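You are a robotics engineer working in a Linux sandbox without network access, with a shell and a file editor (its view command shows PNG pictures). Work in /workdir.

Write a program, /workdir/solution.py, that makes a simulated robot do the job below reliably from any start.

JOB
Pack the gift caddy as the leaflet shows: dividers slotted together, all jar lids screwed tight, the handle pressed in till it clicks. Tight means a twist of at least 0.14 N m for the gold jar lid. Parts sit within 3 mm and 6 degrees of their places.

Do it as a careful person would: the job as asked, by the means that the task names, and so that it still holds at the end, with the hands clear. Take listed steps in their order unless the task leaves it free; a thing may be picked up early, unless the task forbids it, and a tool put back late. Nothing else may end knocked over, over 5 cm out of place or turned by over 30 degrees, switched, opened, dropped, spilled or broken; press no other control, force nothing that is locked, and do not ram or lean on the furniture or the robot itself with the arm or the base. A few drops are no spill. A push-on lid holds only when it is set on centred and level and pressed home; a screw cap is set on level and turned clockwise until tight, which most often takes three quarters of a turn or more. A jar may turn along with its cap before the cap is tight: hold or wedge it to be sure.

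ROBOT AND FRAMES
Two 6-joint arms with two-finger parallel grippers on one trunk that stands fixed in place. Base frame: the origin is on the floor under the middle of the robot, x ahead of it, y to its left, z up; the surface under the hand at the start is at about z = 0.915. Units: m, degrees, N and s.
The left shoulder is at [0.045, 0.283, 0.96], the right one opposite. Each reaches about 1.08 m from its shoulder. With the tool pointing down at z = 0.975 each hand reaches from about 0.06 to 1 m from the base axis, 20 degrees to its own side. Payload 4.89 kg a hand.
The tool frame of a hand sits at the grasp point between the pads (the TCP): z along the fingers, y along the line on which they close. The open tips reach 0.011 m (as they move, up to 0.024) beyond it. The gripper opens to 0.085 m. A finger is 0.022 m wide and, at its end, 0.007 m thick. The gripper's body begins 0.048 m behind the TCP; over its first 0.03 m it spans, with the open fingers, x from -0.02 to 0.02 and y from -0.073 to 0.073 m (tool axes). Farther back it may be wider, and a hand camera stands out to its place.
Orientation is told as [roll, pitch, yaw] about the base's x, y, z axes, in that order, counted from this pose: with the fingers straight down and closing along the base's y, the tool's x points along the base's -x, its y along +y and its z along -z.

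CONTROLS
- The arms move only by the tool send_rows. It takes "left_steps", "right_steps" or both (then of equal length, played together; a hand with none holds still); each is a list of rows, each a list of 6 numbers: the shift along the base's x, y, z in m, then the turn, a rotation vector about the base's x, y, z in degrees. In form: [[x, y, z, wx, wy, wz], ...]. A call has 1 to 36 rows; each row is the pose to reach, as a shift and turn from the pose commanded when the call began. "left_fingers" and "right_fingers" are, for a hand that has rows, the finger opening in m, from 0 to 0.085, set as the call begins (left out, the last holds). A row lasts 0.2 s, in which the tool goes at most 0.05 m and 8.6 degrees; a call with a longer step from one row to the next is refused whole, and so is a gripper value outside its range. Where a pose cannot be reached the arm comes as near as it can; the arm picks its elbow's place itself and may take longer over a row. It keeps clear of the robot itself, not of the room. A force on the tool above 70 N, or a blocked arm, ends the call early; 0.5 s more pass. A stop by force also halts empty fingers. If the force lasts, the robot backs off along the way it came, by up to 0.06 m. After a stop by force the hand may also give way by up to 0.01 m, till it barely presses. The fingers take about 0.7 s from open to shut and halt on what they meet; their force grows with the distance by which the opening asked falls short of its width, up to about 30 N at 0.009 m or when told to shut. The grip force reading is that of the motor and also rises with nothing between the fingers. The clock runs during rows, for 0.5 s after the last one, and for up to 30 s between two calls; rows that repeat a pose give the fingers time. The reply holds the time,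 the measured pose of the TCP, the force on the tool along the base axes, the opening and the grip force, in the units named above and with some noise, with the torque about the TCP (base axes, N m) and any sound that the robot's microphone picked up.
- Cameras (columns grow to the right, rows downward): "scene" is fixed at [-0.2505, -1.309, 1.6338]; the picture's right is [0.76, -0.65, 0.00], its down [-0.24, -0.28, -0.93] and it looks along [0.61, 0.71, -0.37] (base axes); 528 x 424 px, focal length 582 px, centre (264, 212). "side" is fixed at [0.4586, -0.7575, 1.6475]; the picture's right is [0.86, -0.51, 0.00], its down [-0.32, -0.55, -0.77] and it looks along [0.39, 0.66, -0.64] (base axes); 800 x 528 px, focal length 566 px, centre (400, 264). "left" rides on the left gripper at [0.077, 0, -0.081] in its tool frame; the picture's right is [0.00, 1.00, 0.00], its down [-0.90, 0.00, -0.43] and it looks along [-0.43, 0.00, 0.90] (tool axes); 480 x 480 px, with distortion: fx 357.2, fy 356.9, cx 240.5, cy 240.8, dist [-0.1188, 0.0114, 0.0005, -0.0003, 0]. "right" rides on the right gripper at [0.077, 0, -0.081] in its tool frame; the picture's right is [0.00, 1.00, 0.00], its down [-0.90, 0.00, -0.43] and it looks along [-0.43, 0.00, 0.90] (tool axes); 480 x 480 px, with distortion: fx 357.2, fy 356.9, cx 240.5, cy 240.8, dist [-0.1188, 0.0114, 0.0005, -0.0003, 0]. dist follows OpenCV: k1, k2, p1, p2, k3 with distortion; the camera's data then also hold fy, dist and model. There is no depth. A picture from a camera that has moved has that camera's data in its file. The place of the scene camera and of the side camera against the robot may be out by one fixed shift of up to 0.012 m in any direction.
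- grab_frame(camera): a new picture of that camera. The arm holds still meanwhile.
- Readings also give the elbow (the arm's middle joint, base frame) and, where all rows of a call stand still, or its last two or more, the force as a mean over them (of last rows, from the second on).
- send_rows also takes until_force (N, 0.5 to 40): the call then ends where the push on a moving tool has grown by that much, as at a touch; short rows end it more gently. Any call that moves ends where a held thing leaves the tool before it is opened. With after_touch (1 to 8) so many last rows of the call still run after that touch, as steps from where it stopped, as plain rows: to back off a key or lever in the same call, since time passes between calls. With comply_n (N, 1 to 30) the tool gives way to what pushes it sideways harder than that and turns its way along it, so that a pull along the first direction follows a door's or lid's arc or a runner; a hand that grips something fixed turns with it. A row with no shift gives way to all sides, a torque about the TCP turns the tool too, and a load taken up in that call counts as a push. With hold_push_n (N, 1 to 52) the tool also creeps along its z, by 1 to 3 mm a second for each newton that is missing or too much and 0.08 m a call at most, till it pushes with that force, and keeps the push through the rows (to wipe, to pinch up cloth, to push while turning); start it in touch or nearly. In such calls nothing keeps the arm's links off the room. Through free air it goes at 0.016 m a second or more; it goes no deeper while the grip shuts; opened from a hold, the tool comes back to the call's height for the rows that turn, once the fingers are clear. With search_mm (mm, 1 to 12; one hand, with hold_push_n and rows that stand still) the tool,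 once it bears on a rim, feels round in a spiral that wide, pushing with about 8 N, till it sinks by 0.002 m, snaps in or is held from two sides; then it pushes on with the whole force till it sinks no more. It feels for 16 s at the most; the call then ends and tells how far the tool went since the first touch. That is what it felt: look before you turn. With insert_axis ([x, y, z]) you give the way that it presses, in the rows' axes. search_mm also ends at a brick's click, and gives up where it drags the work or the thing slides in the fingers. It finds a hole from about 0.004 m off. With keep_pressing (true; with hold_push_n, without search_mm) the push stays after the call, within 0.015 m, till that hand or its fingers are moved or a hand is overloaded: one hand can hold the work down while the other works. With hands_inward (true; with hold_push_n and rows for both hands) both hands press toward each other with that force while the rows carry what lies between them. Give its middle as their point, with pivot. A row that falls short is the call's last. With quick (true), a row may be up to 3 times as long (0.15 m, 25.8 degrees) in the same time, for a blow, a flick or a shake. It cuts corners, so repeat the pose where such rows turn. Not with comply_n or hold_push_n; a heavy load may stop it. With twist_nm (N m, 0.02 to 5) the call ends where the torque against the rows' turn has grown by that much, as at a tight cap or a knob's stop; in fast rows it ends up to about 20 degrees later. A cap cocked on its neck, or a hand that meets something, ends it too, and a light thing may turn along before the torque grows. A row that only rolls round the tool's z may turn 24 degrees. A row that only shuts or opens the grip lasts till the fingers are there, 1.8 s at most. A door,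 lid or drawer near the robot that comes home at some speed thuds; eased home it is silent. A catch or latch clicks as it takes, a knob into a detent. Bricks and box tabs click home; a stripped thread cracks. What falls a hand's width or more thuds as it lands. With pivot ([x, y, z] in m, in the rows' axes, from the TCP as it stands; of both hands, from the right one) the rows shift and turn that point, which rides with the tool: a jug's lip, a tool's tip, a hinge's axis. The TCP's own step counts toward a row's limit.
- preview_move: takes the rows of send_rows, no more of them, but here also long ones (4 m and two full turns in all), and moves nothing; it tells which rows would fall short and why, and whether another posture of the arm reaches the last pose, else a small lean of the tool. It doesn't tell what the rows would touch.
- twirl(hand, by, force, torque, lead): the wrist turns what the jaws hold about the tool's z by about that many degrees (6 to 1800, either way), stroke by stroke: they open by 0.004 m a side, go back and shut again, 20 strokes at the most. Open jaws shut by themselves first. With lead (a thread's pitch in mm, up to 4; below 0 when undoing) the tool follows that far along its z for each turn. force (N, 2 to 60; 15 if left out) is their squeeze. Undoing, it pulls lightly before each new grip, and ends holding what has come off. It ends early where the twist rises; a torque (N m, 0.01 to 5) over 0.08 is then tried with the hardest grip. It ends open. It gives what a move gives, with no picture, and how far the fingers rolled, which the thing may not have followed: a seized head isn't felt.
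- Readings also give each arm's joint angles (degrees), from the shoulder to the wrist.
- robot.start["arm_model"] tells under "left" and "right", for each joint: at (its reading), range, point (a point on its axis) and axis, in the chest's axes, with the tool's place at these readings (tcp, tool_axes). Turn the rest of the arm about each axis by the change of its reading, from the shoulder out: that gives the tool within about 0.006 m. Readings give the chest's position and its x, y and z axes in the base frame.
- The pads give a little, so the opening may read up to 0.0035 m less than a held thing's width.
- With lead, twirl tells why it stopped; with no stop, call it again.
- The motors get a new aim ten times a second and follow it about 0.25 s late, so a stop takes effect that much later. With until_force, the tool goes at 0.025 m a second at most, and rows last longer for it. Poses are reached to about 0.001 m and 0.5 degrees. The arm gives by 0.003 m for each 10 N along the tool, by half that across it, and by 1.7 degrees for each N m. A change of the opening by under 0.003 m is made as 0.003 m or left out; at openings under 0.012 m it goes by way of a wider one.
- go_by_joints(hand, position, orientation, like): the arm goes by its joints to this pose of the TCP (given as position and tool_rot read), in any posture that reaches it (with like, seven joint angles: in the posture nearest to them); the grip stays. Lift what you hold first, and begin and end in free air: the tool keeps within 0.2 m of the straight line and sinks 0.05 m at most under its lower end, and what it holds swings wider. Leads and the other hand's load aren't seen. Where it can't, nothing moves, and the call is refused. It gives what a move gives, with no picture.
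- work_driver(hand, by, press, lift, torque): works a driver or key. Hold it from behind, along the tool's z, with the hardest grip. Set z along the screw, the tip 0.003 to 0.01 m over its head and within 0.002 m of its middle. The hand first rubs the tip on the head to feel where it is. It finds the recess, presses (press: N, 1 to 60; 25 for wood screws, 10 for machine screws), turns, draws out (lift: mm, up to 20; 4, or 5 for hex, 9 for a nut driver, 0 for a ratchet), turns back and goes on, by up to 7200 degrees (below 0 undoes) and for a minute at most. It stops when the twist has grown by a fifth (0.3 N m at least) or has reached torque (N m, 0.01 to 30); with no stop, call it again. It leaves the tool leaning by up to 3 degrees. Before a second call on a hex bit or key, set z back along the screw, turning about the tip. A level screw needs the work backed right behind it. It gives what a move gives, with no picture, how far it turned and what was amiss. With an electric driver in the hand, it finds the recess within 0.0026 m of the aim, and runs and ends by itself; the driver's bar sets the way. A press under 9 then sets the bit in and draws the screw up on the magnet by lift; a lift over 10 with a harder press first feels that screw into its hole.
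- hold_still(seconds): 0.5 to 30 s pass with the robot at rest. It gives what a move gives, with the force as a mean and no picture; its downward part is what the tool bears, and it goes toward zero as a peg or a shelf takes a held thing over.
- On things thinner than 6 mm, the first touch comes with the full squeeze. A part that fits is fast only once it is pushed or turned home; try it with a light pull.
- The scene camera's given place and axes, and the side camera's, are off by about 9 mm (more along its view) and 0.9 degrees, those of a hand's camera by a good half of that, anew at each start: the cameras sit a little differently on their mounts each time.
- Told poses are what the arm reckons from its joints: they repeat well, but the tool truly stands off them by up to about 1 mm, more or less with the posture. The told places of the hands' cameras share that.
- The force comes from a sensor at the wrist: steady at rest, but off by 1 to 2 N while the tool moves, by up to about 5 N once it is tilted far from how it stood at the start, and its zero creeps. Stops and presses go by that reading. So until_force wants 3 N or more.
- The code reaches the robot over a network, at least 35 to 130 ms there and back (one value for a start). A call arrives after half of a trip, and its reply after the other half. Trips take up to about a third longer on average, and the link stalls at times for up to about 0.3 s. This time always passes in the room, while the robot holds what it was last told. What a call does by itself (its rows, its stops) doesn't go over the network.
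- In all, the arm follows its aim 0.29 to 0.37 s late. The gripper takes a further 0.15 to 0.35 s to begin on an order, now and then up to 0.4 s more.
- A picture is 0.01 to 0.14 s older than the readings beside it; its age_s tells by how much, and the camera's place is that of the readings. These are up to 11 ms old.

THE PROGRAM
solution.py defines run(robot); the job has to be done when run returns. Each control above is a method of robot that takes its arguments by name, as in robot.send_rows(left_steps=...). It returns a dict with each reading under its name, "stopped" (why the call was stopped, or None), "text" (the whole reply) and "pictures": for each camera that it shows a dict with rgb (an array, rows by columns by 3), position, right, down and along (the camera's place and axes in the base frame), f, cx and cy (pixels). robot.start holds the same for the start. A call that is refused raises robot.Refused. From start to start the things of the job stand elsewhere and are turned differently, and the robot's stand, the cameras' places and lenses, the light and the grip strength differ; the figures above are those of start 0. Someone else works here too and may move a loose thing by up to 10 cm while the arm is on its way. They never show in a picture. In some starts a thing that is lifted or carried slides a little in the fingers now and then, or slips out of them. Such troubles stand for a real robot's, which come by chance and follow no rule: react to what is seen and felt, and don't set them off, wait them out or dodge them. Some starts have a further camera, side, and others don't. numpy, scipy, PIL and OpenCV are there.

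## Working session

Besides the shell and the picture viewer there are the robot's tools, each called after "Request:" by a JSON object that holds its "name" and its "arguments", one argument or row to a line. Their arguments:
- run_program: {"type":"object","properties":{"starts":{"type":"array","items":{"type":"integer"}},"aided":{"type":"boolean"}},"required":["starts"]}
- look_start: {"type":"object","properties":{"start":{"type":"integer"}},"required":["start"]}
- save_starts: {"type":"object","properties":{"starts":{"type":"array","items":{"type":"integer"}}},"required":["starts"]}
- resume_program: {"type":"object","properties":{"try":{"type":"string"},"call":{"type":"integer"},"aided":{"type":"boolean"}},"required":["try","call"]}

Start 0 reads:
t: 0.0
left_position: [0.5655, 0.2306, 1.1862]
left_tool_rot: [0.0, 0.0, 0.0]
left_wrist_force: [0.0, 0.0, 0.0]
left_ft_torque: [0.0, 0.0, 0.0]
left_width: 0.0851
left_gripper_force: 0.0
left_joint angles: [6.2, 4.5, 0.0, 79.0, 83.5, 90.0, 6.2]
left_elbow: [0.092, 0.409, 1.384]
right_position: [0.4975, -0.2585, 1.2196]
right_tool_rot: [0.0, 0.0, -0.1]
right_wrist_force: [0.0, 0.0, 0.0]
right_ft_torque: [0.0, 0.0, 0.0]
right_width: 0.0851
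right_gripper_force: 0.0
right_joint angles: [3.6, -5.1, 0.0, 83.5, 78.5, 90.0, 3.6]
right_elbow: [0.0219, -0.4148, 1.383]
chest position: [0.0, 0.0, 0.9602]
chest axes: [[1.0, -0.0002, 0.0], [0.0002, 1.0, 0.0], [0.0, 0.0, 1.0]]
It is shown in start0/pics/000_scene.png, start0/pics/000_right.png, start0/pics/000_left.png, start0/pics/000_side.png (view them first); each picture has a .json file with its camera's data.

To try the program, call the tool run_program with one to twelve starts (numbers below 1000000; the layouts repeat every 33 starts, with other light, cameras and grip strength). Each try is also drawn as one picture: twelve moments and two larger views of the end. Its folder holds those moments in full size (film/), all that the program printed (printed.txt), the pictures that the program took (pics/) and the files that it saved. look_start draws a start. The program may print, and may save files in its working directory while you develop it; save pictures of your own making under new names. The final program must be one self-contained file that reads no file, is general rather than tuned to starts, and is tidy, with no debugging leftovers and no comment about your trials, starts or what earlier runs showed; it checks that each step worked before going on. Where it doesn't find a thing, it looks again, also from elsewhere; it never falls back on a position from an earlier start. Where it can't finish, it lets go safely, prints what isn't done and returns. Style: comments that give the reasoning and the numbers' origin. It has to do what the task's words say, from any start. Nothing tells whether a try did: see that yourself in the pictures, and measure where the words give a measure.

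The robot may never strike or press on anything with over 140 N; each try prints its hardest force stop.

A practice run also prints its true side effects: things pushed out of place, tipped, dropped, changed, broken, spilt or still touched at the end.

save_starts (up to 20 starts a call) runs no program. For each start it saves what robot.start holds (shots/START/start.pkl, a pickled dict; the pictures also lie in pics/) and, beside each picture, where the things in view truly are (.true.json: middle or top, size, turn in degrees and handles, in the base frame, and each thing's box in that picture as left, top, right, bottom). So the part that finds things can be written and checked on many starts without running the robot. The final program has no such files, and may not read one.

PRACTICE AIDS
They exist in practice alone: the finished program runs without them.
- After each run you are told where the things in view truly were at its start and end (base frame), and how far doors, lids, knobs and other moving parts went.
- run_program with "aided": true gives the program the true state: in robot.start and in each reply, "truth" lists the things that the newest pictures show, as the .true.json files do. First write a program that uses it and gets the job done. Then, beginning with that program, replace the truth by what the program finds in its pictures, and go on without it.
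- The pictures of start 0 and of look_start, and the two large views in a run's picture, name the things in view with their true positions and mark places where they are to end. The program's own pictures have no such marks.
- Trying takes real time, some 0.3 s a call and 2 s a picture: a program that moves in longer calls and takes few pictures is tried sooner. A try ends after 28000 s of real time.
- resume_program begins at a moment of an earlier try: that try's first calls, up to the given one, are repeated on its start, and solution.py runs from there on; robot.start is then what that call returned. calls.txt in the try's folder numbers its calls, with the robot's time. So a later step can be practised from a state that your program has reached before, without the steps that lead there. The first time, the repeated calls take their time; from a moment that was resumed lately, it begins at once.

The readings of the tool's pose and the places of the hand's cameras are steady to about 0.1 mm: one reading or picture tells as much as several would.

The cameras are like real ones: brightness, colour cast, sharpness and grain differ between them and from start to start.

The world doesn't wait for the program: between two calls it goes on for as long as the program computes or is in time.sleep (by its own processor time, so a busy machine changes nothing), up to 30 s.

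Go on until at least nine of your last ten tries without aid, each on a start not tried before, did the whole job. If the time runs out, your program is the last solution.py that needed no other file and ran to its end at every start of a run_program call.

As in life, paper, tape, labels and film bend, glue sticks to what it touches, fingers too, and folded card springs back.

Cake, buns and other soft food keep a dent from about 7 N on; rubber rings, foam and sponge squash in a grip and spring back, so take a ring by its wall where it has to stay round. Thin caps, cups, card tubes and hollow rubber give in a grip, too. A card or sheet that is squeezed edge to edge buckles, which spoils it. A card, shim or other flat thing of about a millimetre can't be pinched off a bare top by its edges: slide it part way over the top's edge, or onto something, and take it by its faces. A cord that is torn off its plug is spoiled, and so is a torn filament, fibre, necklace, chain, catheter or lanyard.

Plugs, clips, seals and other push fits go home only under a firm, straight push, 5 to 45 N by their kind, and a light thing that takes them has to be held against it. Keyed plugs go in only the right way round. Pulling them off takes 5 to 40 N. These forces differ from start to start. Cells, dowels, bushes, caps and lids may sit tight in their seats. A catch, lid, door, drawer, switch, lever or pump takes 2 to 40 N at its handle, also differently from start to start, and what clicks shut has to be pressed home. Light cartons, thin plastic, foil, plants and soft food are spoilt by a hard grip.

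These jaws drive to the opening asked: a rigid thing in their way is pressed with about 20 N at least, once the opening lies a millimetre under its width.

```bash
cd /workdir; ls -laR . | head -50; cat start0/pics/*.json; nproc; free -g; python3 -c "import sys,cv2,numpy,scipy;print(sys.version,cv2.__version__,numpy.__version__,scipy.__version__)"
```

```text
.:
total 16
drwxr-xr-x  4 agent agent 4096 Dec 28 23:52 .
drwxr-xr-x 22 root  root  4096 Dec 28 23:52 ..
drwxr-xr-x  2 agent agent 4096 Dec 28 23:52 pics
drwxr-xr-x  3 agent agent 4096 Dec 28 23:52 start0

./pics:
total 8
drwxr-xr-x 2 agent agent 4096 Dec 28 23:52 .
drwxr-xr-x 4 agent agent 4096 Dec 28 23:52 ..

./start0:
total 12
drwxr-xr-x 3 agent agent 4096 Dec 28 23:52 .
drwxr-xr-x 4 agent agent 4096 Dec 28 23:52 ..
drwxr-xr-x 2 agent agent 4096 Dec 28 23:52 pics

./start0/pics:
total 1780
drwxr-xr-x 2 agent agent   4096 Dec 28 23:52 .
drwxr-xr-x 3 agent agent   4096 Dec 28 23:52 ..
-rw-r--r-- 1 agent agent    274 Jan  1  1970 000_left.json
-rw-r--r-- 1 agent agent 313321 Jan  1  1970 000_left.png
-rw-r--r-- 1 agent agent    270 Jan  1  1970 000_right.json
-rw-r--r-- 1 agent agent 353731 Jan  1  1970 000_right.png
-rw-r--r-- 1 agent agent    199 Jan  1  1970 000_scene.json
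-rw-r--r-- 1 agent agent 413387 Jan  1  1970 000_scene.png
-rw-r--r-- 1 agent agent    198 Jan  1  1970 000_side.json
-rw-r--r-- 1 agent agent 708670 Jan  1  1970 000_side.png
{"position": [0.4883, 0.2305, 1.2672], "right": [0.0004, 1.0, 0.0011], "down": [0.9025, -0.0008, 0.4305], "along": [0.4305, 0.0008, -0.9025], "f": 357.2, "cx": 240.5, "cy": 240.8, "fy": 356.9, "dist": [-0.1188, 0.0114, 0.0005, -0.0003, 0], "model": "radial", "age_s": 0.038}{"position": [0.4209, -0.259, 1.3007], "right": [0.0019, 1.0, 0.0016], "down": [0.9028, -0.0025, 0.43], "along": [0.43, 0.0007, -0.9028], "f": 357.2, "cx": 240.5, "cy": 240.8, "fy": 356.9, "dist": [-0.1188, 0.0114, 0.0005, -0.0003, 0], "model": "radial", "age_s": 0.049}{"position": [-0.2505, -1.309, 1.6338], "right": [0.7589, -0.6512, 0.0], "down": [-0.2395, -0.2791, -0.9299], "along": [0.6056, 0.7057, -0.3677], "f": 582.5, "cx": 264.0, "cy": 212.0, "age_s": 0.057}{"position": [0.4586, -0.7575, 1.6475], "right": [0.862, -0.5069, 0.0], "down": [-0.3248, -0.5522, -0.7679], "along": [0.3893, 0.6619, -0.6406], "f": 565.9, "cx": 400.0, "cy": 264.0, "age_s": 0.026}2
               total        used        free      shared  buff/cache   available
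Mem:               3           0           3           0           0           3
Swap:              0           0           0
3.13.15 (main, Aug  5 2026, 12:25:43) [GCC 15.3.0] 4.12.0 2.3.5 1.16.1
```

View /workdir/start0/pics/000_scene.png

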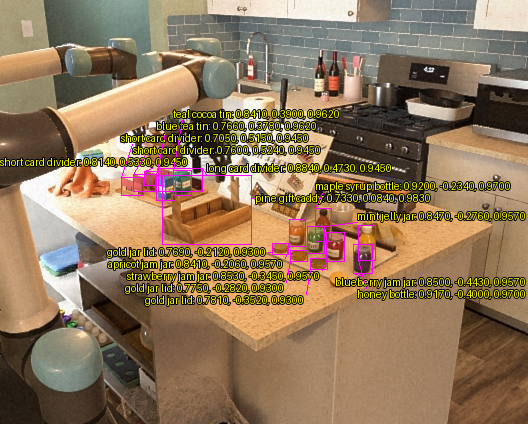

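View /workdir/start0/pics/000_side.png

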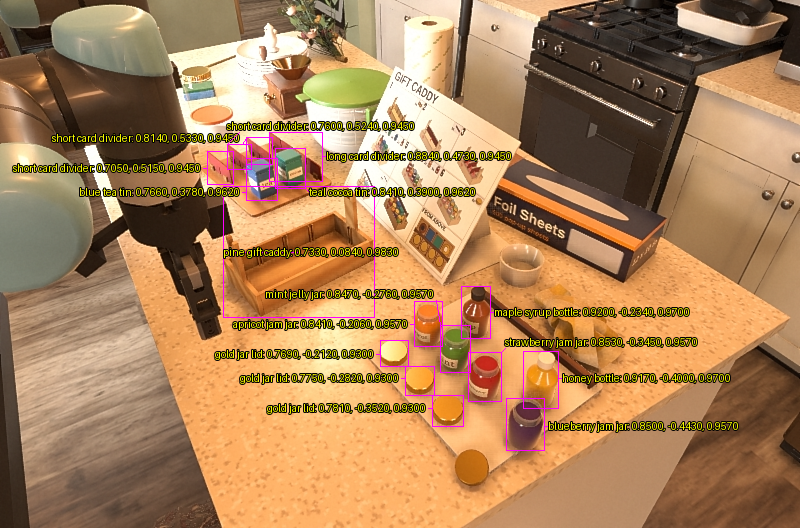

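View /workdir/start0/pics/000_left.png

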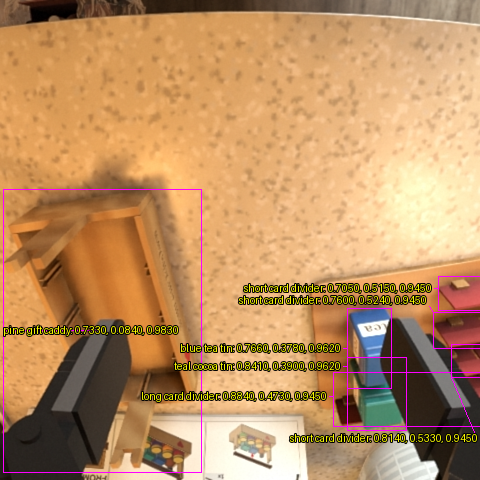

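View /workdir/start0/pics/000_right.png

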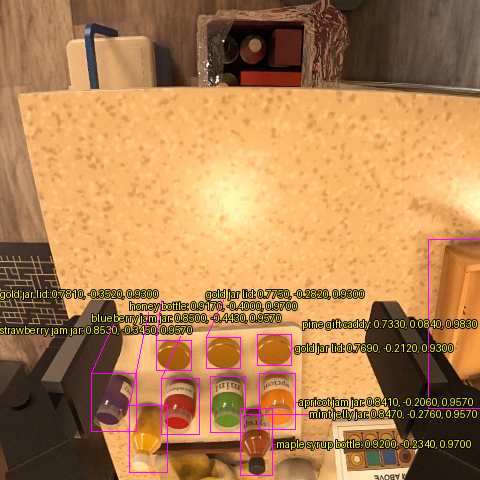

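Request:
{"name": "save_starts", "arguments": {
  "starts": [0,1,2,3,4,5,6,7,8,9,10,11,12,13,14,15,16,17,18,19]
}}

```text
shots/0: start.pkl, pics/000_scene.true.json, pics/000_right.true.json, pics/000_left.true.json, pics/000_side.true.json
shots/1: start.pkl, pics/000_scene.true.json, pics/000_right.true.json, pics/000_left.true.json, pics/000_side.true.json
shots/2: start.pkl, pics/000_scene.true.json, pics/000_right.true.json, pics/000_left.true.json, pics/000_side.true.json
shots/3: start.pkl, pics/000_scene.true.json, pics/000_right.true.json, pics/000_left.true.json, pics/000_side.true.json
shots/4: start.pkl, pics/000_scene.true.json, pics/000_right.true.json, pics/000_left.true.json, pics/000_side.true.json
shots/5: start.pkl, pics/000_scene.true.json, pics/000_right.true.json, pics/000_left.true.json, pics/000_side.true.json
shots/6: start.pkl, pics/000_scene.true.json, pics/000_right.true.json, pics/000_left.true.json, pics/000_side.true.json
shots/7: start.pkl, pics/000_scene.true.json, pics/000_right.true.json, pics/000_left.true.json, pics/000_side.true.json
shots/8: start.pkl, pics/000_scene.true.json, pics/000_right.true.json, pics/000_left.true.json, pics/000_side.true.json
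shots/9: start.pkl, pics/000_scene.true.json, pics/000_right.true.json, pics/000_left.true.json, pics/000_side.true.json
shots/10: start.pkl, pics/000_scene.true.json, pics/000_right.true.json, pics/000_left.true.json, pics/000_side.true.json
shots/11: start.pkl, pics/000_scene.true.json, pics/000_right.true.json, pics/000_left.true.json, pics/000_side.true.json
shots/12: start.pkl, pics/000_scene.true.json, pics/000_right.true.json, pics/000_left.true.json, pics/000_side.true.json
shots/13: start.pkl, pics/000_scene.true.json, pics/000_right.true.json, pics/000_left.true.json, pics/000_side.true.json
shots/14: start.pkl, pics/000_scene.true.json, pics/000_right.true.json, pics/000_left.true.json, pics/000_side.true.json
shots/15: start.pkl, pics/000_scene.true.json, pics/000_right.true.json, pics/000_left.true.json, pics/000_side.true.json
shots/16: start.pkl, pics/000_scene.true.json, pics/000_right.true.json, pics/000_left.true.json, pics/000_side.true.json
shots/17: start.pkl, pics/000_scene.true.json, pics/000_right.true.json, pics/000_left.true.json, pics/000_side.true.json
shots/18: start.pkl, pics/000_scene.true.json, pics/000_right.true.json, pics/000_left.true.json, pics/000_side.true.json
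shots/19: start.pkl, pics/000_scene.true.json, pics/000_right.true.json, pics/000_left.true.json, pics/000_side.true.json
```

Request:
{"name": "save_starts", "arguments": {
  "starts": [20,21,22,23,24,25,26,27,28,29,30,31,32]
}}

```text
shots/20: start.pkl, pics/000_scene.true.json, pics/000_right.true.json, pics/000_left.true.json, pics/000_side.true.json
shots/21: start.pkl, pics/000_scene.true.json, pics/000_right.true.json, pics/000_left.true.json, pics/000_side.true.json
shots/22: start.pkl, pics/000_scene.true.json, pics/000_right.true.json, pics/000_left.true.json, pics/000_side.true.json
shots/23: start.pkl, pics/000_scene.true.json, pics/000_right.true.json, pics/000_left.true.json, pics/000_side.true.json
shots/24: start.pkl, pics/000_scene.true.json, pics/000_right.true.json, pics/000_left.true.json, pics/000_side.true.json
shots/25: start.pkl, pics/000_scene.true.json, pics/000_right.true.json, pics/000_left.true.json, pics/000_side.true.json
shots/26: start.pkl, pics/000_scene.true.json, pics/000_right.true.json, pics/000_left.true.json, pics/000_side.true.json
shots/27: start.pkl, pics/000_scene.true.json, pics/000_right.true.json, pics/000_left.true.json, pics/000_side.true.json
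shots/28: start.pkl, pics/000_scene.true.json, pics/000_right.true.json, pics/000_left.true.json, pics/000_side.true.json
shots/29: start.pkl, pics/000_scene.true.json, pics/000_right.true.json, pics/000_left.true.json, pics/000_side.true.json
shots/30: start.pkl, pics/000_scene.true.json, pics/000_right.true.json, pics/000_left.true.json, pics/000_side.true.json
shots/31: start.pkl, pics/000_scene.true.json, pics/000_right.true.json, pics/000_left.true.json, pics/000_side.true.json
shots/32: start.pkl, pics/000_scene.true.json, pics/000_right.true.json, pics/000_left.true.json, pics/000_side.true.json
```

```bash
cd /workdir; ls shots/0/pics shots/1/pics; cat shots/0/pics/000_side.true.json; echo; python3 -c "
import pickle
s=pickle.load(open('shots/0/start.pkl','rb'))
for k,v in s.items():
    if k=='pictures':
        for c,p in v.items(): print(c,{a:(b if a!='rgb' else b.shape) for a,b in p.items()})
    else: print(k,repr(v))
"
```

```text
shots/0/pics:
000_left.json
000_left.png
000_left.true.json
000_right.json
000_right.png
000_right.true.json
000_scene.json
000_scene.png
000_scene.true.json
000_side.json
000_side.png
000_side.true.json

shots/1/pics:
000_left.json
000_left.png
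000_left.true.json
000_right.json
000_right.png
000_right.true.json
000_scene.json
000_scene.png
000_scene.true.json
000_side.json
000_side.png
000_side.true.json
{"time_s": 0.0, "things": [{"name": "pine gift caddy", "centre": [0.733, 0.084, 0.983], "size": [0.258, 0.134, 0.136], "yaw": -172.0, "tilt": 0, "foot_top_z": [0.915, 1.051], "box": [223, 186, 374, 317]}, {"name": "long card divider", "centre": [0.884, 0.473, 0.945], "size": [0.238, 0.003, 0.042], "yaw": -81.0, "tilt": 0, "foot_top_z": [0.924, 0.966], "box": [269, 132, 322, 181]}, {"name": "short card divider", "centre": [0.814, 0.533, 0.945], "size": [0.118, 0.003, 0.042], "yaw": -81.0, "tilt": 0, "foot_top_z": [0.924, 0.966], "box": [246, 137, 272, 164]}, {"name": "short card divider", "centre": [0.76, 0.524, 0.945], "size": [0.118, 0.003, 0.042], "yaw": -81.0, "tilt": 0, "foot_top_z": [0.924, 0.966], "box": [227, 144, 251, 169]}, {"name": "short card divider", "centre": [0.705, 0.515, 0.945], "size": [0.118, 0.003, 0.042], "yaw": -81.0, "tilt": 0, "foot_top_z": [0.924, 0.966], "box": [207, 151, 233, 184]}, {"name": "strawberry jam jar", "centre": [0.853, -0.345, 0.957], "size": [0.047, 0.047, 0.066], "yaw": -85.0, "tilt": 0, "foot_top_z": [0.924, 0.99], "box": [468, 352, 501, 401]}, {"name": "apricot jam jar", "centre": [0.841, -0.206, 0.957], "size": [0.047, 0.047, 0.066], "yaw": -85.0, "tilt": 0, "foot_top_z": [0.924, 0.99], "box": [414, 301, 442, 346]}, {"name": "blueberry jam jar", "centre": [0.85, -0.443, 0.957], "size": [0.047, 0.047, 0.066], "yaw": 177.0, "tilt": 0, "foot_top_z": [0.924, 0.99], "box": [506, 398, 544, 450]}, {"name": "mint jelly jar", "centre": [0.847, -0.276, 0.957], "size": [0.047, 0.047, 0.066], "yaw": -85.0, "tilt": 0, "foot_top_z": [0.924, 0.99], "box": [440, 325, 470, 372]}, {"name":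 "maple syrup bottle", "centre": [0.92, -0.234, 0.97], "size": [0.046, 0.046, 0.092], "yaw": -85.0, "tilt": 0, "foot_top_z": [0.924, 1.016], "box": [461, 286, 490, 338]}, {"name": "blue tea tin", "centre": [0.766, 0.378, 0.962], "size": [0.047, 0.047, 0.076], "yaw": -81.0, "tilt": 0, "foot_top_z": [0.924, 1.0], "box": [246, 158, 277, 200]}, {"name": "teal cocoa tin", "centre": [0.841, 0.39, 0.962], "size": [0.047, 0.047, 0.076], "yaw": -81.0, "tilt": 0, "foot_top_z": [0.924, 1.0], "box": [275, 148, 305, 188]}, {"name": "honey bottle", "centre": [0.917, -0.4, 0.97], "size": [0.046, 0.046, 0.092], "yaw": 97.0, "tilt": 0, "foot_top_z": [0.924, 1.016], "box": [523, 351, 558, 408]}, {"name": "gold jar lid", "centre": [0.769, -0.212, 0.93], "size": [0.046, 0.046, 0.013], "yaw": -85.0, "tilt": 0, "foot_top_z": [0.924, 0.937], "box": [380, 340, 408, 366]}, {"name": "gold jar lid", "centre": [0.775, -0.282, 0.93], "size": [0.046, 0.046, 0.013], "yaw": -85.0, "tilt": 0, "foot_top_z": [0.924, 0.937], "box": [405, 366, 434, 395]}, {"name": "gold jar lid", "centre": [0.781, -0.352, 0.93], "size": [0.046, 0.046, 0.013], "yaw": -85.0, "tilt": 0, "foot_top_z": [0.924, 0.937], "box": [432, 395, 463, 426]}]}
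stopped None
text 't: 0.0\nleft_position: [0.5655, 0.2306, 1.1862]\nleft_tool_rot: [0.0, 0.0, 0.0]\nleft_wrist_force: [0.0, 0.0, 0.0]\nleft_ft_torque: [0.0, 0.0, 0.0]\nleft_width: 0.0851\nleft_gripper_force: 0.0\nleft_joint angles: [6.2, 4.5, 0.0, 79.0, 83.5, 90.0, 6.2]\nleft_elbow: [0.092, 0.409, 1.384]\nright_position: [0.4975, -0.2585, 1.2196]\nright_tool_rot: [0.0, 0.0, -0.1]\nright_wrist_force: [0.0, 0.0, 0.0]\nright_ft_torque: [0.0, 0.0, 0.0]\nright_width: 0.0851\nright_gripper_force: 0.0\nright_joint angles: [3.6, -5.1, 0.0, 83.5, 78.5, 90.0, 3.6]\nright_elbow: [0.0219, -0.4148, 1.383]\nchest position: [0.0, 0.0, 0.9602]\nchest axes: [[1.0, -0.0002, 0.0], [0.0002, 1.0, 0.0], [0.0, 0.0, 1.0]]'
t 0.0
left_position [0.5655, 0.2306, 1.1862]
left_tool_rot [0.0, 0.0, 0.0]
left_wrist_force [0.0, 0.0, 0.0]
left_ft_torque [0.0, 0.0, 0.0]
left_width 0.0851
left_gripper_force 0.0
left_joint angles [6.2, 4.5, 0.0, 79.0, 83.5, 90.0, 6.2]
left_elbow [0.092, 0.409, 1.384]
right_position [0.4975, -0.2585, 1.2196]
right_tool_rot [0.0, 0.0, -0.1]
right_wrist_force [0.0, 0.0, 0.0]
right_ft_torque [0.0, 0.0, 0.0]
right_width 0.0851
right_gripper_force 0.0
right_joint angles [3.6, -5.1, 0.0, 83.5, 78.5, 90.0, 3.6]
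right_elbow [0.0219, -0.4148, 1.383]
chest position [0.0, 0.0, 0.9602]
chest axes [[1.0, -0.0002, 0.0], [0.0002, 1.0, 0.0], [0.0, 0.0, 1.0]]
scene {'position': array([-0.2505, -1.309 ,  1.6338]), 'right': array([ 0.7589, -0.6512,  0.    ]), 'down': array([-0.2395, -0.2791, -0.9299]), 'along': array([ 0.6056,  0.7057, -0.3677]), 'f': 582.5, 'cx': 264.0, 'cy': 212.0, 'age_s': 0.057, 'rgb': (424, 528, 3)}
right {'position': array([ 0.4209, -0.259 ,  1.3007]), 'right': array([0.0019, 1.    , 0.0016]), 'down': array([ 0.9028, -0.0025,  0.43  ]), 'along': array([ 4.300e-01,  7.000e-04, -9.028e-01]), 'f': 357.2, 'cx': 240.5, 'cy': 240.8, 'fy': 356.9, 'dist': array([-0.1188,  0.0114,  0.0005, -0.0003,  0.    ]), 'model': 'radial', 'age_s': 0.049, 'rgb': (480, 480, 3)}
left {'position': array([0.4883, 0.2305, 1.2672]), 'right': array([4.0e-04, 1.0e+00, 1.1e-03]), 'down': array([ 9.025e-01, -8.000e-04,  4.305e-01]), 'along': array([ 4.305e-01,  8.000e-04, -9.025e-01]), 'f': 357.2, 'cx': 240.5, 'cy': 240.8, 'fy': 356.9, 'dist': array([-0.1188,  0.0114,  0.0005, -0.0003,  0.    ]), 'model': 'radial', 'age_s': 0.038, 'rgb': (480, 480, 3)}
side {'position': array([ 0.4586, -0.7575,  1.6475]), 'right': array([ 0.862 , -0.5069,  0.    ]), 'down': array([-0.3248, -0.5522, -0.7679]), 'along': array([ 0.3893,  0.6619, -0.6406]), 'f': 565.9, 'cx': 400.0, 'cy': 264.0, 'age_s': 0.026, 'rgb': (528, 800, 3)}
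arm_model {'left': {'at': [6.15, 4.47, 0.0, 79.01, 83.53, 89.99, 6.15], 'range': [[-170.0, 170.0], [-95.0, 112.0], [0.0, 0.0], [2.0, 164.0], [-66.0, 273.0], [-170.0, 170.0], [-175.0, 175.0]], 'point': [[0.06, 0.42, 0.0], [0.0452, 0.2828, 0.0], [0.0452, 0.2828, 0.0], [0.0922, 0.4095, 0.4237], [0.4794, 0.3677, 0.4682], [0.4658, 0.2415, 0.4682], [0.5653, 0.2307, 0.3683]], 'axis': [[0.0, 0.0, -1.0], [0.1072, 0.9942, 0.0], [0.0, 0.0, 0.0], [0.1072, 0.9942, 0.0], [-0.1072, -0.9942, 0.0], [0.9942, -0.1072, 0.0008], [-0.0008, 0.0003, 1.0]], 'slides': [False, False, False, False, False, False, False], 'tcp': [0.5654, 0.2307, 0.2263], 'tool_axes': [[-1.0, 0.0, -0.0008], [0.0, 1.0, -0.0003], [0.0008, -0.0003, -1.0]]}, 'right': {'at': [3.55, -5.07, 0.0, 83.53, 78.48, 89.98, 3.64], 'range': [[-170.0, 170.0], [-95.0, 112.0], [0.0, 0.0], [2.0, 164.0], [-66.0, 273.0], [-170.0, 170.0], [-175.0, 175.0]], 'point': [[0.06, -0.42, 0.0], [0.0515, -0.2823, 0.0], [0.0515, -0.2823, 0.0], [0.0221, -0.4153, 0.4233], [0.4054, -0.3916, 0.5018], [0.3975, -0.2648, 0.5018], [0.4974, -0.2586, 0.4018]], 'axis': [[0.0, 0.0, 1.0], [-0.0619, 0.9981, 0.0], [0.0, 0.0, 0.0], [-0.0619, 0.9981, 0.0], [0.0619, -0.9981, 0.0], [-0.9981, -0.0619, -0.0004], [0.0004, 0.0003, -1.0]], 'slides': [False, False, False, False, False, False, False], 'tcp': [0.4974, -0.2585, 0.2598], 'tool_axes': [[-1.0, 0.0016, -0.0004], [0.0016, 1.0, 0.0003], [0.0004, 0.0003, -1.0]]}}
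```

```bash
cd /workdir; mkdir -p tmp; python3 -c "
import pickle,json,cv2,numpy as np
for s in range(33):
    st=pickle.load(open(f'shots/{s}/start.pkl','rb'))
    th={}
    for c in st['pictures']:
        for t in json.load(open(f'shots/{s}/pics/000_{c}.true.json'))['things']:
            th[(t['name'],tuple(t['centre']))]=t
    print('START',s,list(st['pictures']),st['left_position'],st['right_position'],st['chest position'])
    if s<6:
      for k,t in sorted(th.items()): print('   ',t['name'],t['centre'],t['size'],t['yaw'],t['foot_top_z'])
st=pickle.load(open('shots/0/start.pkl','rb'))
im=st['pictures']['side']['rgb']
cv2.imwrite('tmp/a.png',cv2.resize(im[50:500,180:680,::-1],None,fx=3,fy=3,interpolation=cv2.INTER_CUBIC))
"
```

```text
START 0 ['scene', 'right', 'left', 'side'] [0.5655, 0.2306, 1.1862] [0.4975, -0.2585, 1.2196] [0.0, 0.0, 0.9602]
    apricot jam jar [0.841, -0.206, 0.957] [0.047, 0.047, 0.066] -85.0 [0.924, 0.99]
    blue tea tin [0.766, 0.378, 0.962] [0.047, 0.047, 0.076] -81.0 [0.924, 1.0]
    blueberry jam jar [0.85, -0.443, 0.957] [0.047, 0.047, 0.066] 177.0 [0.924, 0.99]
    gold jar lid [0.769, -0.212, 0.93] [0.046, 0.046, 0.013] -85.0 [0.924, 0.937]
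    gold jar lid [0.775, -0.282, 0.93] [0.046, 0.046, 0.013] -85.0 [0.924, 0.937]
    gold jar lid [0.781, -0.352, 0.93] [0.046, 0.046, 0.013] -85.0 [0.924, 0.937]
    honey bottle [0.917, -0.4, 0.97] [0.046, 0.046, 0.092] 97.0 [0.924, 1.016]
    long card divider [0.884, 0.473, 0.945] [0.238, 0.003, 0.042] -81.0 [0.924, 0.966]
    maple syrup bottle [0.92, -0.234, 0.97] [0.046, 0.046, 0.092] -85.0 [0.924, 1.016]
    mint jelly jar [0.847, -0.276, 0.957] [0.047, 0.047, 0.066] -85.0 [0.924, 0.99]
    pine gift caddy [0.733, 0.084, 0.983] [0.258, 0.134, 0.136] -172.0 [0.915, 1.051]
    short card divider [0.705, 0.515, 0.945] [0.118, 0.003, 0.042] -81.0 [0.924, 0.966]
    short card divider [0.76, 0.524, 0.945] [0.118, 0.003, 0.042] -81.0 [0.924, 0.966]
    short card divider [0.814, 0.533, 0.945] [0.118, 0.003, 0.042] -81.0 [0.924, 0.966]
    strawberry jam jar [0.853, -0.345, 0.957] [0.047, 0.047, 0.066] -85.0 [0.924, 0.99]
    teal cocoa tin [0.841, 0.39, 0.962] [0.047, 0.047, 0.076] -81.0 [0.924, 1.0]
START 1 ['scene', 'right', 'left', 'side'] [0.5378, 0.1581, 1.1816] [0.4728, -0.3009, 1.236] [-0.0001, 0.0001, 0.9599]
    apricot jam jar [0.832, -0.22, 0.957] [0.047, 0.047, 0.066] -90.0 [0.924, 0.99]
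    blue tea tin [0.718, 0.411, 0.962] [0.047, 0.047, 0.076] -102.0 [0.924, 1.0]
    blueberry jam jar [0.83, -0.447, 0.957] [0.047, 0.047, 0.066] -27.0 [0.924, 0.99]
    gold jar lid [0.76, -0.36, 0.93] [0.046, 0.046, 0.013] -90.0 [0.924, 0.937]
    gold jar lid [0.76, -0.29, 0.93] [0.046, 0.046, 0.013] -90.0 [0.924, 0.937]
    gold jar lid [0.76, -0.22, 0.93] [0.046, 0.046, 0.013] -90.0 [0.924, 0.937]
    honey bottle [0.915, -0.429, 0.97] [0.046, 0.046, 0.092] -117.0 [0.924, 1.016]
    long card divider [0.863, 0.456, 0.945] [0.238, 0.003, 0.042] -102.0 [0.924, 0.966]
    maple syrup bottle [0.908, -0.255, 0.97] [0.046, 0.046, 0.092] -90.0 [0.924, 1.016]
    mint jelly jar [0.832, -0.29, 0.957] [0.047, 0.047, 0.066] -90.0 [0.924, 0.99]
    pine gift caddy [0.718, 0.072, 0.983] [0.258, 0.134, 0.136] -166.0 [0.915, 1.051]
    short card divider [0.711, 0.56, 0.945] [0.118, 0.003, 0.042] -102.0 [0.924, 0.966]
    short card divider [0.765, 0.549, 0.945] [0.118, 0.003, 0.042] -102.0 [0.924, 0.966]
    short card divider [0.819, 0.537, 0.945] [0.118, 0.003, 0.042] -102.0 [0.924, 0.966]
    strawberry jam jar [0.832, -0.36, 0.957] [0.047, 0.047, 0.066] -90.0 [0.924, 0.99]
    teal cocoa tin [0.792, 0.395, 0.962] [0.047, 0.047, 0.076] -102.0 [0.924, 1.0]
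START 2 ['scene', 'right', 'left', 'side'] [0.4757, 0.2961, 1.2412] [0.3956, -0.5891, 1.206] [0.0001, -0.0001, 0.9598]
    apricot jam jar [0.838, -0.095, 0.957] [0.047, 0.047, 0.066] -93.0 [0.924, 0.99]
    blue tea tin [0.764, 0.52, 0.962] [0.047, 0.047, 0.076] -98.0 [0.924, 1.0]
    blueberry jam jar [0.814, -0.327, 0.957] [0.047, 0.047, 0.066] 96.0 [0.924, 0.99]
    gold jar lid [0.758, -0.231, 0.93] [0.046, 0.046, 0.013] -93.0 [0.924, 0.937]
    gold jar lid [0.762, -0.161, 0.93] [0.046, 0.046, 0.013] -93.0 [0.924, 0.937]
    gold jar lid [0.766, -0.091, 0.93] [0.046, 0.046, 0.013] -93.0 [0.924, 0.937]
    honey bottle [0.904, -0.275, 0.97] [0.046, 0.046, 0.092] -93.0 [0.924, 1.016]
    long card divider [0.905, 0.575, 0.945] [0.238, 0.003, 0.042] -98.0 [0.924, 0.966]
    maple syrup bottle [0.912, -0.135, 0.97] [0.046, 0.046, 0.092] -93.0 [0.924, 1.016]
    mint jelly jar [0.834, -0.165, 0.957] [0.047, 0.047, 0.066] -93.0 [0.924, 0.99]
    pine gift caddy [0.771, 0.237, 0.983] [0.258, 0.134, 0.136] -86.0 [0.915, 1.051]
    short card divider [0.747, 0.669, 0.945] [0.118, 0.003, 0.042] -98.0 [0.924, 0.966]
    short card divider [0.801, 0.661, 0.945] [0.118, 0.003, 0.042] -98.0 [0.924, 0.966]
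    short card divider [0.855, 0.653, 0.945] [0.118, 0.003, 0.042] -98.0 [0.924, 0.966]
    strawberry jam jar [0.83, -0.235, 0.957] [0.047, 0.047, 0.066] -93.0 [0.924, 0.99]
    teal cocoa tin [0.839, 0.509, 0.962] [0.047, 0.047, 0.076] -98.0 [0.924, 1.0]
START 3 ['scene', 'right', 'left', 'side'] [0.4611, 0.1105, 1.1848] [0.5031, -0.2458, 1.2354] [0.0001, -0.0001, 0.9599]
    apricot jam jar [0.844, -0.196, 0.957] [0.047, 0.047, 0.066] -96.0 [0.924, 0.99]
    blue tea tin [0.762, 0.404, 0.962] [0.047, 0.047, 0.076] -85.0 [0.924, 1.0]
    blueberry jam jar [0.821, -0.405, 0.957] [0.047, 0.047, 0.066] -96.0 [0.924, 0.99]
    gold jar lid [0.757, -0.327, 0.93] [0.046, 0.046, 0.013] -96.0 [0.924, 0.937]
    gold jar lid [0.765, -0.258, 0.93] [0.046, 0.046, 0.013] -96.0 [0.924, 0.937]
    gold jar lid [0.772, -0.188, 0.93] [0.046, 0.046, 0.013] -96.0 [0.924, 0.937]
    honey bottle [0.9, -0.439, 0.97] [0.046, 0.046, 0.092] -10.0 [0.924, 1.016]
    long card divider [0.887, 0.49, 0.945] [0.238, 0.003, 0.042] -85.0 [0.924, 0.966]
    maple syrup bottle [0.916, -0.239, 0.97] [0.046, 0.046, 0.092] -96.0 [0.924, 1.016]
    mint jelly jar [0.836, -0.266, 0.957] [0.047, 0.047, 0.066] -96.0 [0.924, 0.99]
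    pine gift caddy [0.806, 0.137, 0.983] [0.258, 0.134, 0.136] -91.0 [0.915, 1.051]
    short card divider [0.712, 0.545, 0.945] [0.118, 0.003, 0.042] -85.0 [0.924, 0.966]
    short card divider [0.766, 0.55, 0.945] [0.118, 0.003, 0.042] -85.0 [0.924, 0.966]
    short card divider [0.821, 0.555, 0.945] [0.118, 0.003, 0.042] -85.0 [0.924, 0.966]
    strawberry jam jar [0.829, -0.335, 0.957] [0.047, 0.047, 0.066] -96.0 [0.924, 0.99]
    teal cocoa tin [0.838, 0.411, 0.962] [0.047, 0.047, 0.076] -85.0 [0.924, 1.0]
START 4 ['scene', 'right', 'left', 'side'] [0.4387, 0.18, 1.2363] [0.5194, -0.2123, 1.2031] [-0.0001, -0.0001, 0.96]
    apricot jam jar [0.847, -0.111, 0.957] [0.047, 0.047, 0.066] -94.0 [0.924, 0.99]
    blue tea tin [0.761, 0.498, 0.962] [0.047, 0.047, 0.076] -81.0 [0.924, 1.0]
    blueberry jam jar [0.925, -0.36, 0.957] [0.047, 0.047, 0.066] 171.0 [0.924, 0.99]
    gold jar lid [0.766, -0.246, 0.93] [0.046, 0.046, 0.013] -94.0 [0.924, 0.937]
    gold jar lid [0.771, -0.176, 0.93] [0.046, 0.046, 0.013] -94.0 [0.924, 0.937]
    gold jar lid [0.775, -0.106, 0.93] [0.046, 0.046, 0.013] -94.0 [0.924, 0.937]
    honey bottle [0.911, -0.29, 0.97] [0.046, 0.046, 0.092] -94.0 [0.924, 1.016]
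    long card divider [0.879, 0.593, 0.945] [0.238, 0.003, 0.042] -81.0 [0.924, 0.966]
    maple syrup bottle [0.921, -0.151, 0.97] [0.046, 0.046, 0.092] -94.0 [0.924, 1.016]
    mint jelly jar [0.842, -0.181, 0.957] [0.047, 0.047, 0.066] -94.0 [0.924, 0.99]
    pine gift caddy [0.747, 0.168, 0.983] [0.258, 0.134, 0.136] 15.0 [0.915, 1.051]
    short card divider [0.7, 0.635, 0.945] [0.118, 0.003, 0.042] -81.0 [0.924, 0.966]
    short card divider [0.755, 0.644, 0.945] [0.118, 0.003, 0.042] -81.0 [0.924, 0.966]
    short card divider [0.809, 0.652, 0.945] [0.118, 0.003, 0.042] -81.0 [0.924, 0.966]
    strawberry jam jar [0.838, -0.25, 0.957] [0.047, 0.047, 0.066] -94.0 [0.924, 0.99]
    teal cocoa tin [0.836, 0.51, 0.962] [0.047, 0.047, 0.076] -81.0 [0.924, 1.0]
START 5 ['scene', 'right', 'left', 'side'] [0.4608, 0.1127, 1.2014] [0.485, -0.2812, 1.2555] [0.0, 0.0, 0.96]
    apricot jam jar [0.813, -0.285, 0.957] [0.047, 0.047, 0.066] -83.0 [0.924, 0.99]
    blue tea tin [0.738, 0.32, 0.962] [0.047, 0.047, 0.076] -93.0 [0.924, 1.0]
    blueberry jam jar [0.837, -0.494, 0.957] [0.047, 0.047, 0.066] -83.0 [0.924, 0.99]
    gold jar lid [0.741, -0.293, 0.93] [0.046, 0.046, 0.013] -83.0 [0.924, 0.937]
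    gold jar lid [0.749, -0.363, 0.93] [0.046, 0.046, 0.013] -83.0 [0.924, 0.937]
    gold jar lid [0.757, -0.432, 0.93] [0.046, 0.046, 0.013] -83.0 [0.924, 0.937]
    honey bottle [0.923, -0.42, 0.97] [0.046, 0.046, 0.092] -173.0 [0.924, 1.016]
    long card divider [0.874, 0.387, 0.945] [0.238, 0.003, 0.042] -93.0 [0.924, 0.966]
    maple syrup bottle [0.893, -0.311, 0.97] [0.046, 0.046, 0.092] -83.0 [0.924, 1.016]
    mint jelly jar [0.821, -0.355, 0.957] [0.047, 0.047, 0.066] -83.0 [0.924, 0.99]
    pine gift caddy [0.75, 0.012, 0.983] [0.258, 0.134, 0.136] 40.0 [0.915, 1.051]
    short card divider [0.708, 0.467, 0.945] [0.118, 0.003, 0.042] -93.0 [0.924, 0.966]
    short card divider [0.763, 0.464, 0.945] [0.118, 0.003, 0.042] -93.0 [0.924, 0.966]
    short card divider [0.818, 0.461, 0.945] [0.118, 0.003, 0.042] -93.0 [0.924, 0.966]
    strawberry jam jar [0.829, -0.424, 0.957] [0.047, 0.047, 0.066] -83.0 [0.924, 0.99]
    teal cocoa tin [0.814, 0.316, 0.962] [0.047, 0.047, 0.076] -93.0 [0.924, 1.0]
START 6 ['scene', 'right', 'left', 'side'] [0.4393, 0.1794, 1.2281] [0.4219, -0.2165, 1.2703] [0.0001, 0.0, 0.9601]
START 7 ['scene', 'right', 'left', 'side'] [0.4572, 0.1272, 1.2318] [0.5117, -0.2291, 1.2133] [0.0001, 0.0, 0.96]
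START 8 ['scene', 'right', 'left', 'side'] [0.4577, 0.125, 1.2097] [0.4268, -0.2064, 1.2475] [-0.0001, 0.0002, 0.9601]
START 9 ['scene', 'right', 'left', 'side'] [0.4444, 0.1662, 1.227] [0.4857, -0.2798, 1.2194] [0.0001, 0.0001, 0.96]
START 10 ['scene', 'right', 'left', 'side'] [0.3723, 0.109, 1.2587] [0.4755, -0.2965, 1.2236] [0.0001, -0.0001, 0.96]
START 11 ['scene', 'right', 'left', 'side'] [0.4283, 0.2034, 1.2476] [0.5219, -0.2054, 1.1898] [-0.0, 0.0001, 0.9601]
START 12 ['scene', 'right', 'left', 'side'] [0.4242, 0.2115, 1.2793] [0.3834, -0.604, 1.2284] [-0.0001, 0.0, 0.96]
START 13 ['scene', 'right', 'left', 'side'] [0.3801, 0.0768, 1.236] [0.4376, -0.3512, 1.227] [0.0, 0.0, 0.96]
START 14 ['scene', 'right', 'left', 'side'] [0.4551, 0.134, 1.2312] [0.4824, -0.2864, 1.1938] [-0.0, -0.0002, 0.9599]
START 15 ['scene', 'right', 'left', 'side'] [0.3743, 0.1016, 1.2638] [0.5734, -0.2876, 1.1949] [0.0, 0.0002, 0.9601]
START 16 ['scene', 'right', 'left', 'side'] [0.4429, 0.1691, 1.2216] [0.496, -0.2607, 1.2367] [0.0, 0.0, 0.9601]
START 17 ['scene', 'right', 'left', 'side'] [0.4174, 0.2255, 1.2756] [0.5062, -0.2411, 1.2038] [-0.0001, -0.0001, 0.9598]
START 18 ['scene', 'right', 'left', 'side'] [0.3609, 0.1422, 1.2669] [0.4903, -0.2721, 1.2206] [0.0001, 0.0, 0.9601]
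START 19 ['scene', 'right', 'left', 'side'] [0.4578, 0.1245, 1.1985] [0.5209, -0.3862, 1.2011] [0.0, -0.0002, 0.9601]
START 20 ['scene', 'right', 'left', 'side'] [0.5189, 0.2109, 1.1845] [0.5033, -0.2464, 1.2229] [-0.0001, 0.0001, 0.96]
START 21 ['scene', 'right', 'left', 'side'] [0.5144, 0.2225, 1.1958] [0.4787, -0.2929, 1.2512] [0.0001, -0.0, 0.9599]
START 22 ['scene', 'right', 'left', 'side'] [0.5054, 0.2423, 1.2233] [0.5228, -0.203, 1.2073] [-0.0001, 0.0001, 0.96]
START 23 ['scene', 'right', 'left', 'side'] [0.3616, 0.1407, 1.2621] [0.3716, -0.6233, 1.2164] [0.0001, 0.0, 0.9601]
START 24 ['scene', 'right', 'left', 'side'] [0.5082, 0.2377, 1.2103] [0.4321, -0.1951, 1.2495] [-0.0001, -0.0001, 0.96]
START 25 ['scene', 'right', 'left', 'side'] [0.4575, 0.125, 1.2124] [0.4194, -0.2221, 1.2644] [0.0, -0.0, 0.9599]
START 26 ['scene', 'right', 'left', 'side'] [0.4143, 0.2322, 1.2585] [0.529, -0.1856, 1.1845] [-0.0001, -0.0001, 0.96]
START 27 ['scene', 'right', 'left', 'side'] [0.4686, 0.0751, 1.1776] [0.3512, -0.6642, 1.2044] [-0.0002, -0.0001, 0.96]
START 28 ['scene', 'right', 'left', 'side'] [0.5179, 0.2149, 1.2085] [0.4188, -0.2219, 1.2668] [0.0, -0.0, 0.96]
START 29 ['scene', 'right', 'left', 'side'] [0.5316, 0.2921, 1.2025] [0.5119, -0.6425, 1.2468] [0.0001, 0.0001, 0.9599]
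START 30 ['scene', 'right', 'left', 'side'] [0.377, 0.0942, 1.2305] [0.5303, -0.2771, 1.172] [0.0, 0.0001, 0.96]
START 31 ['scene', 'right', 'left', 'side'] [0.5404, 0.1489, 1.1743] [0.4833, -0.2838, 1.2254] [0.0001, -0.0001, 0.96]
START 32 ['scene', 'right', 'left', 'side'] [0.3798, 0.0788, 1.2426] [0.3925, -0.2663, 1.2758] [0.0002, -0.0001, 0.9601]
```

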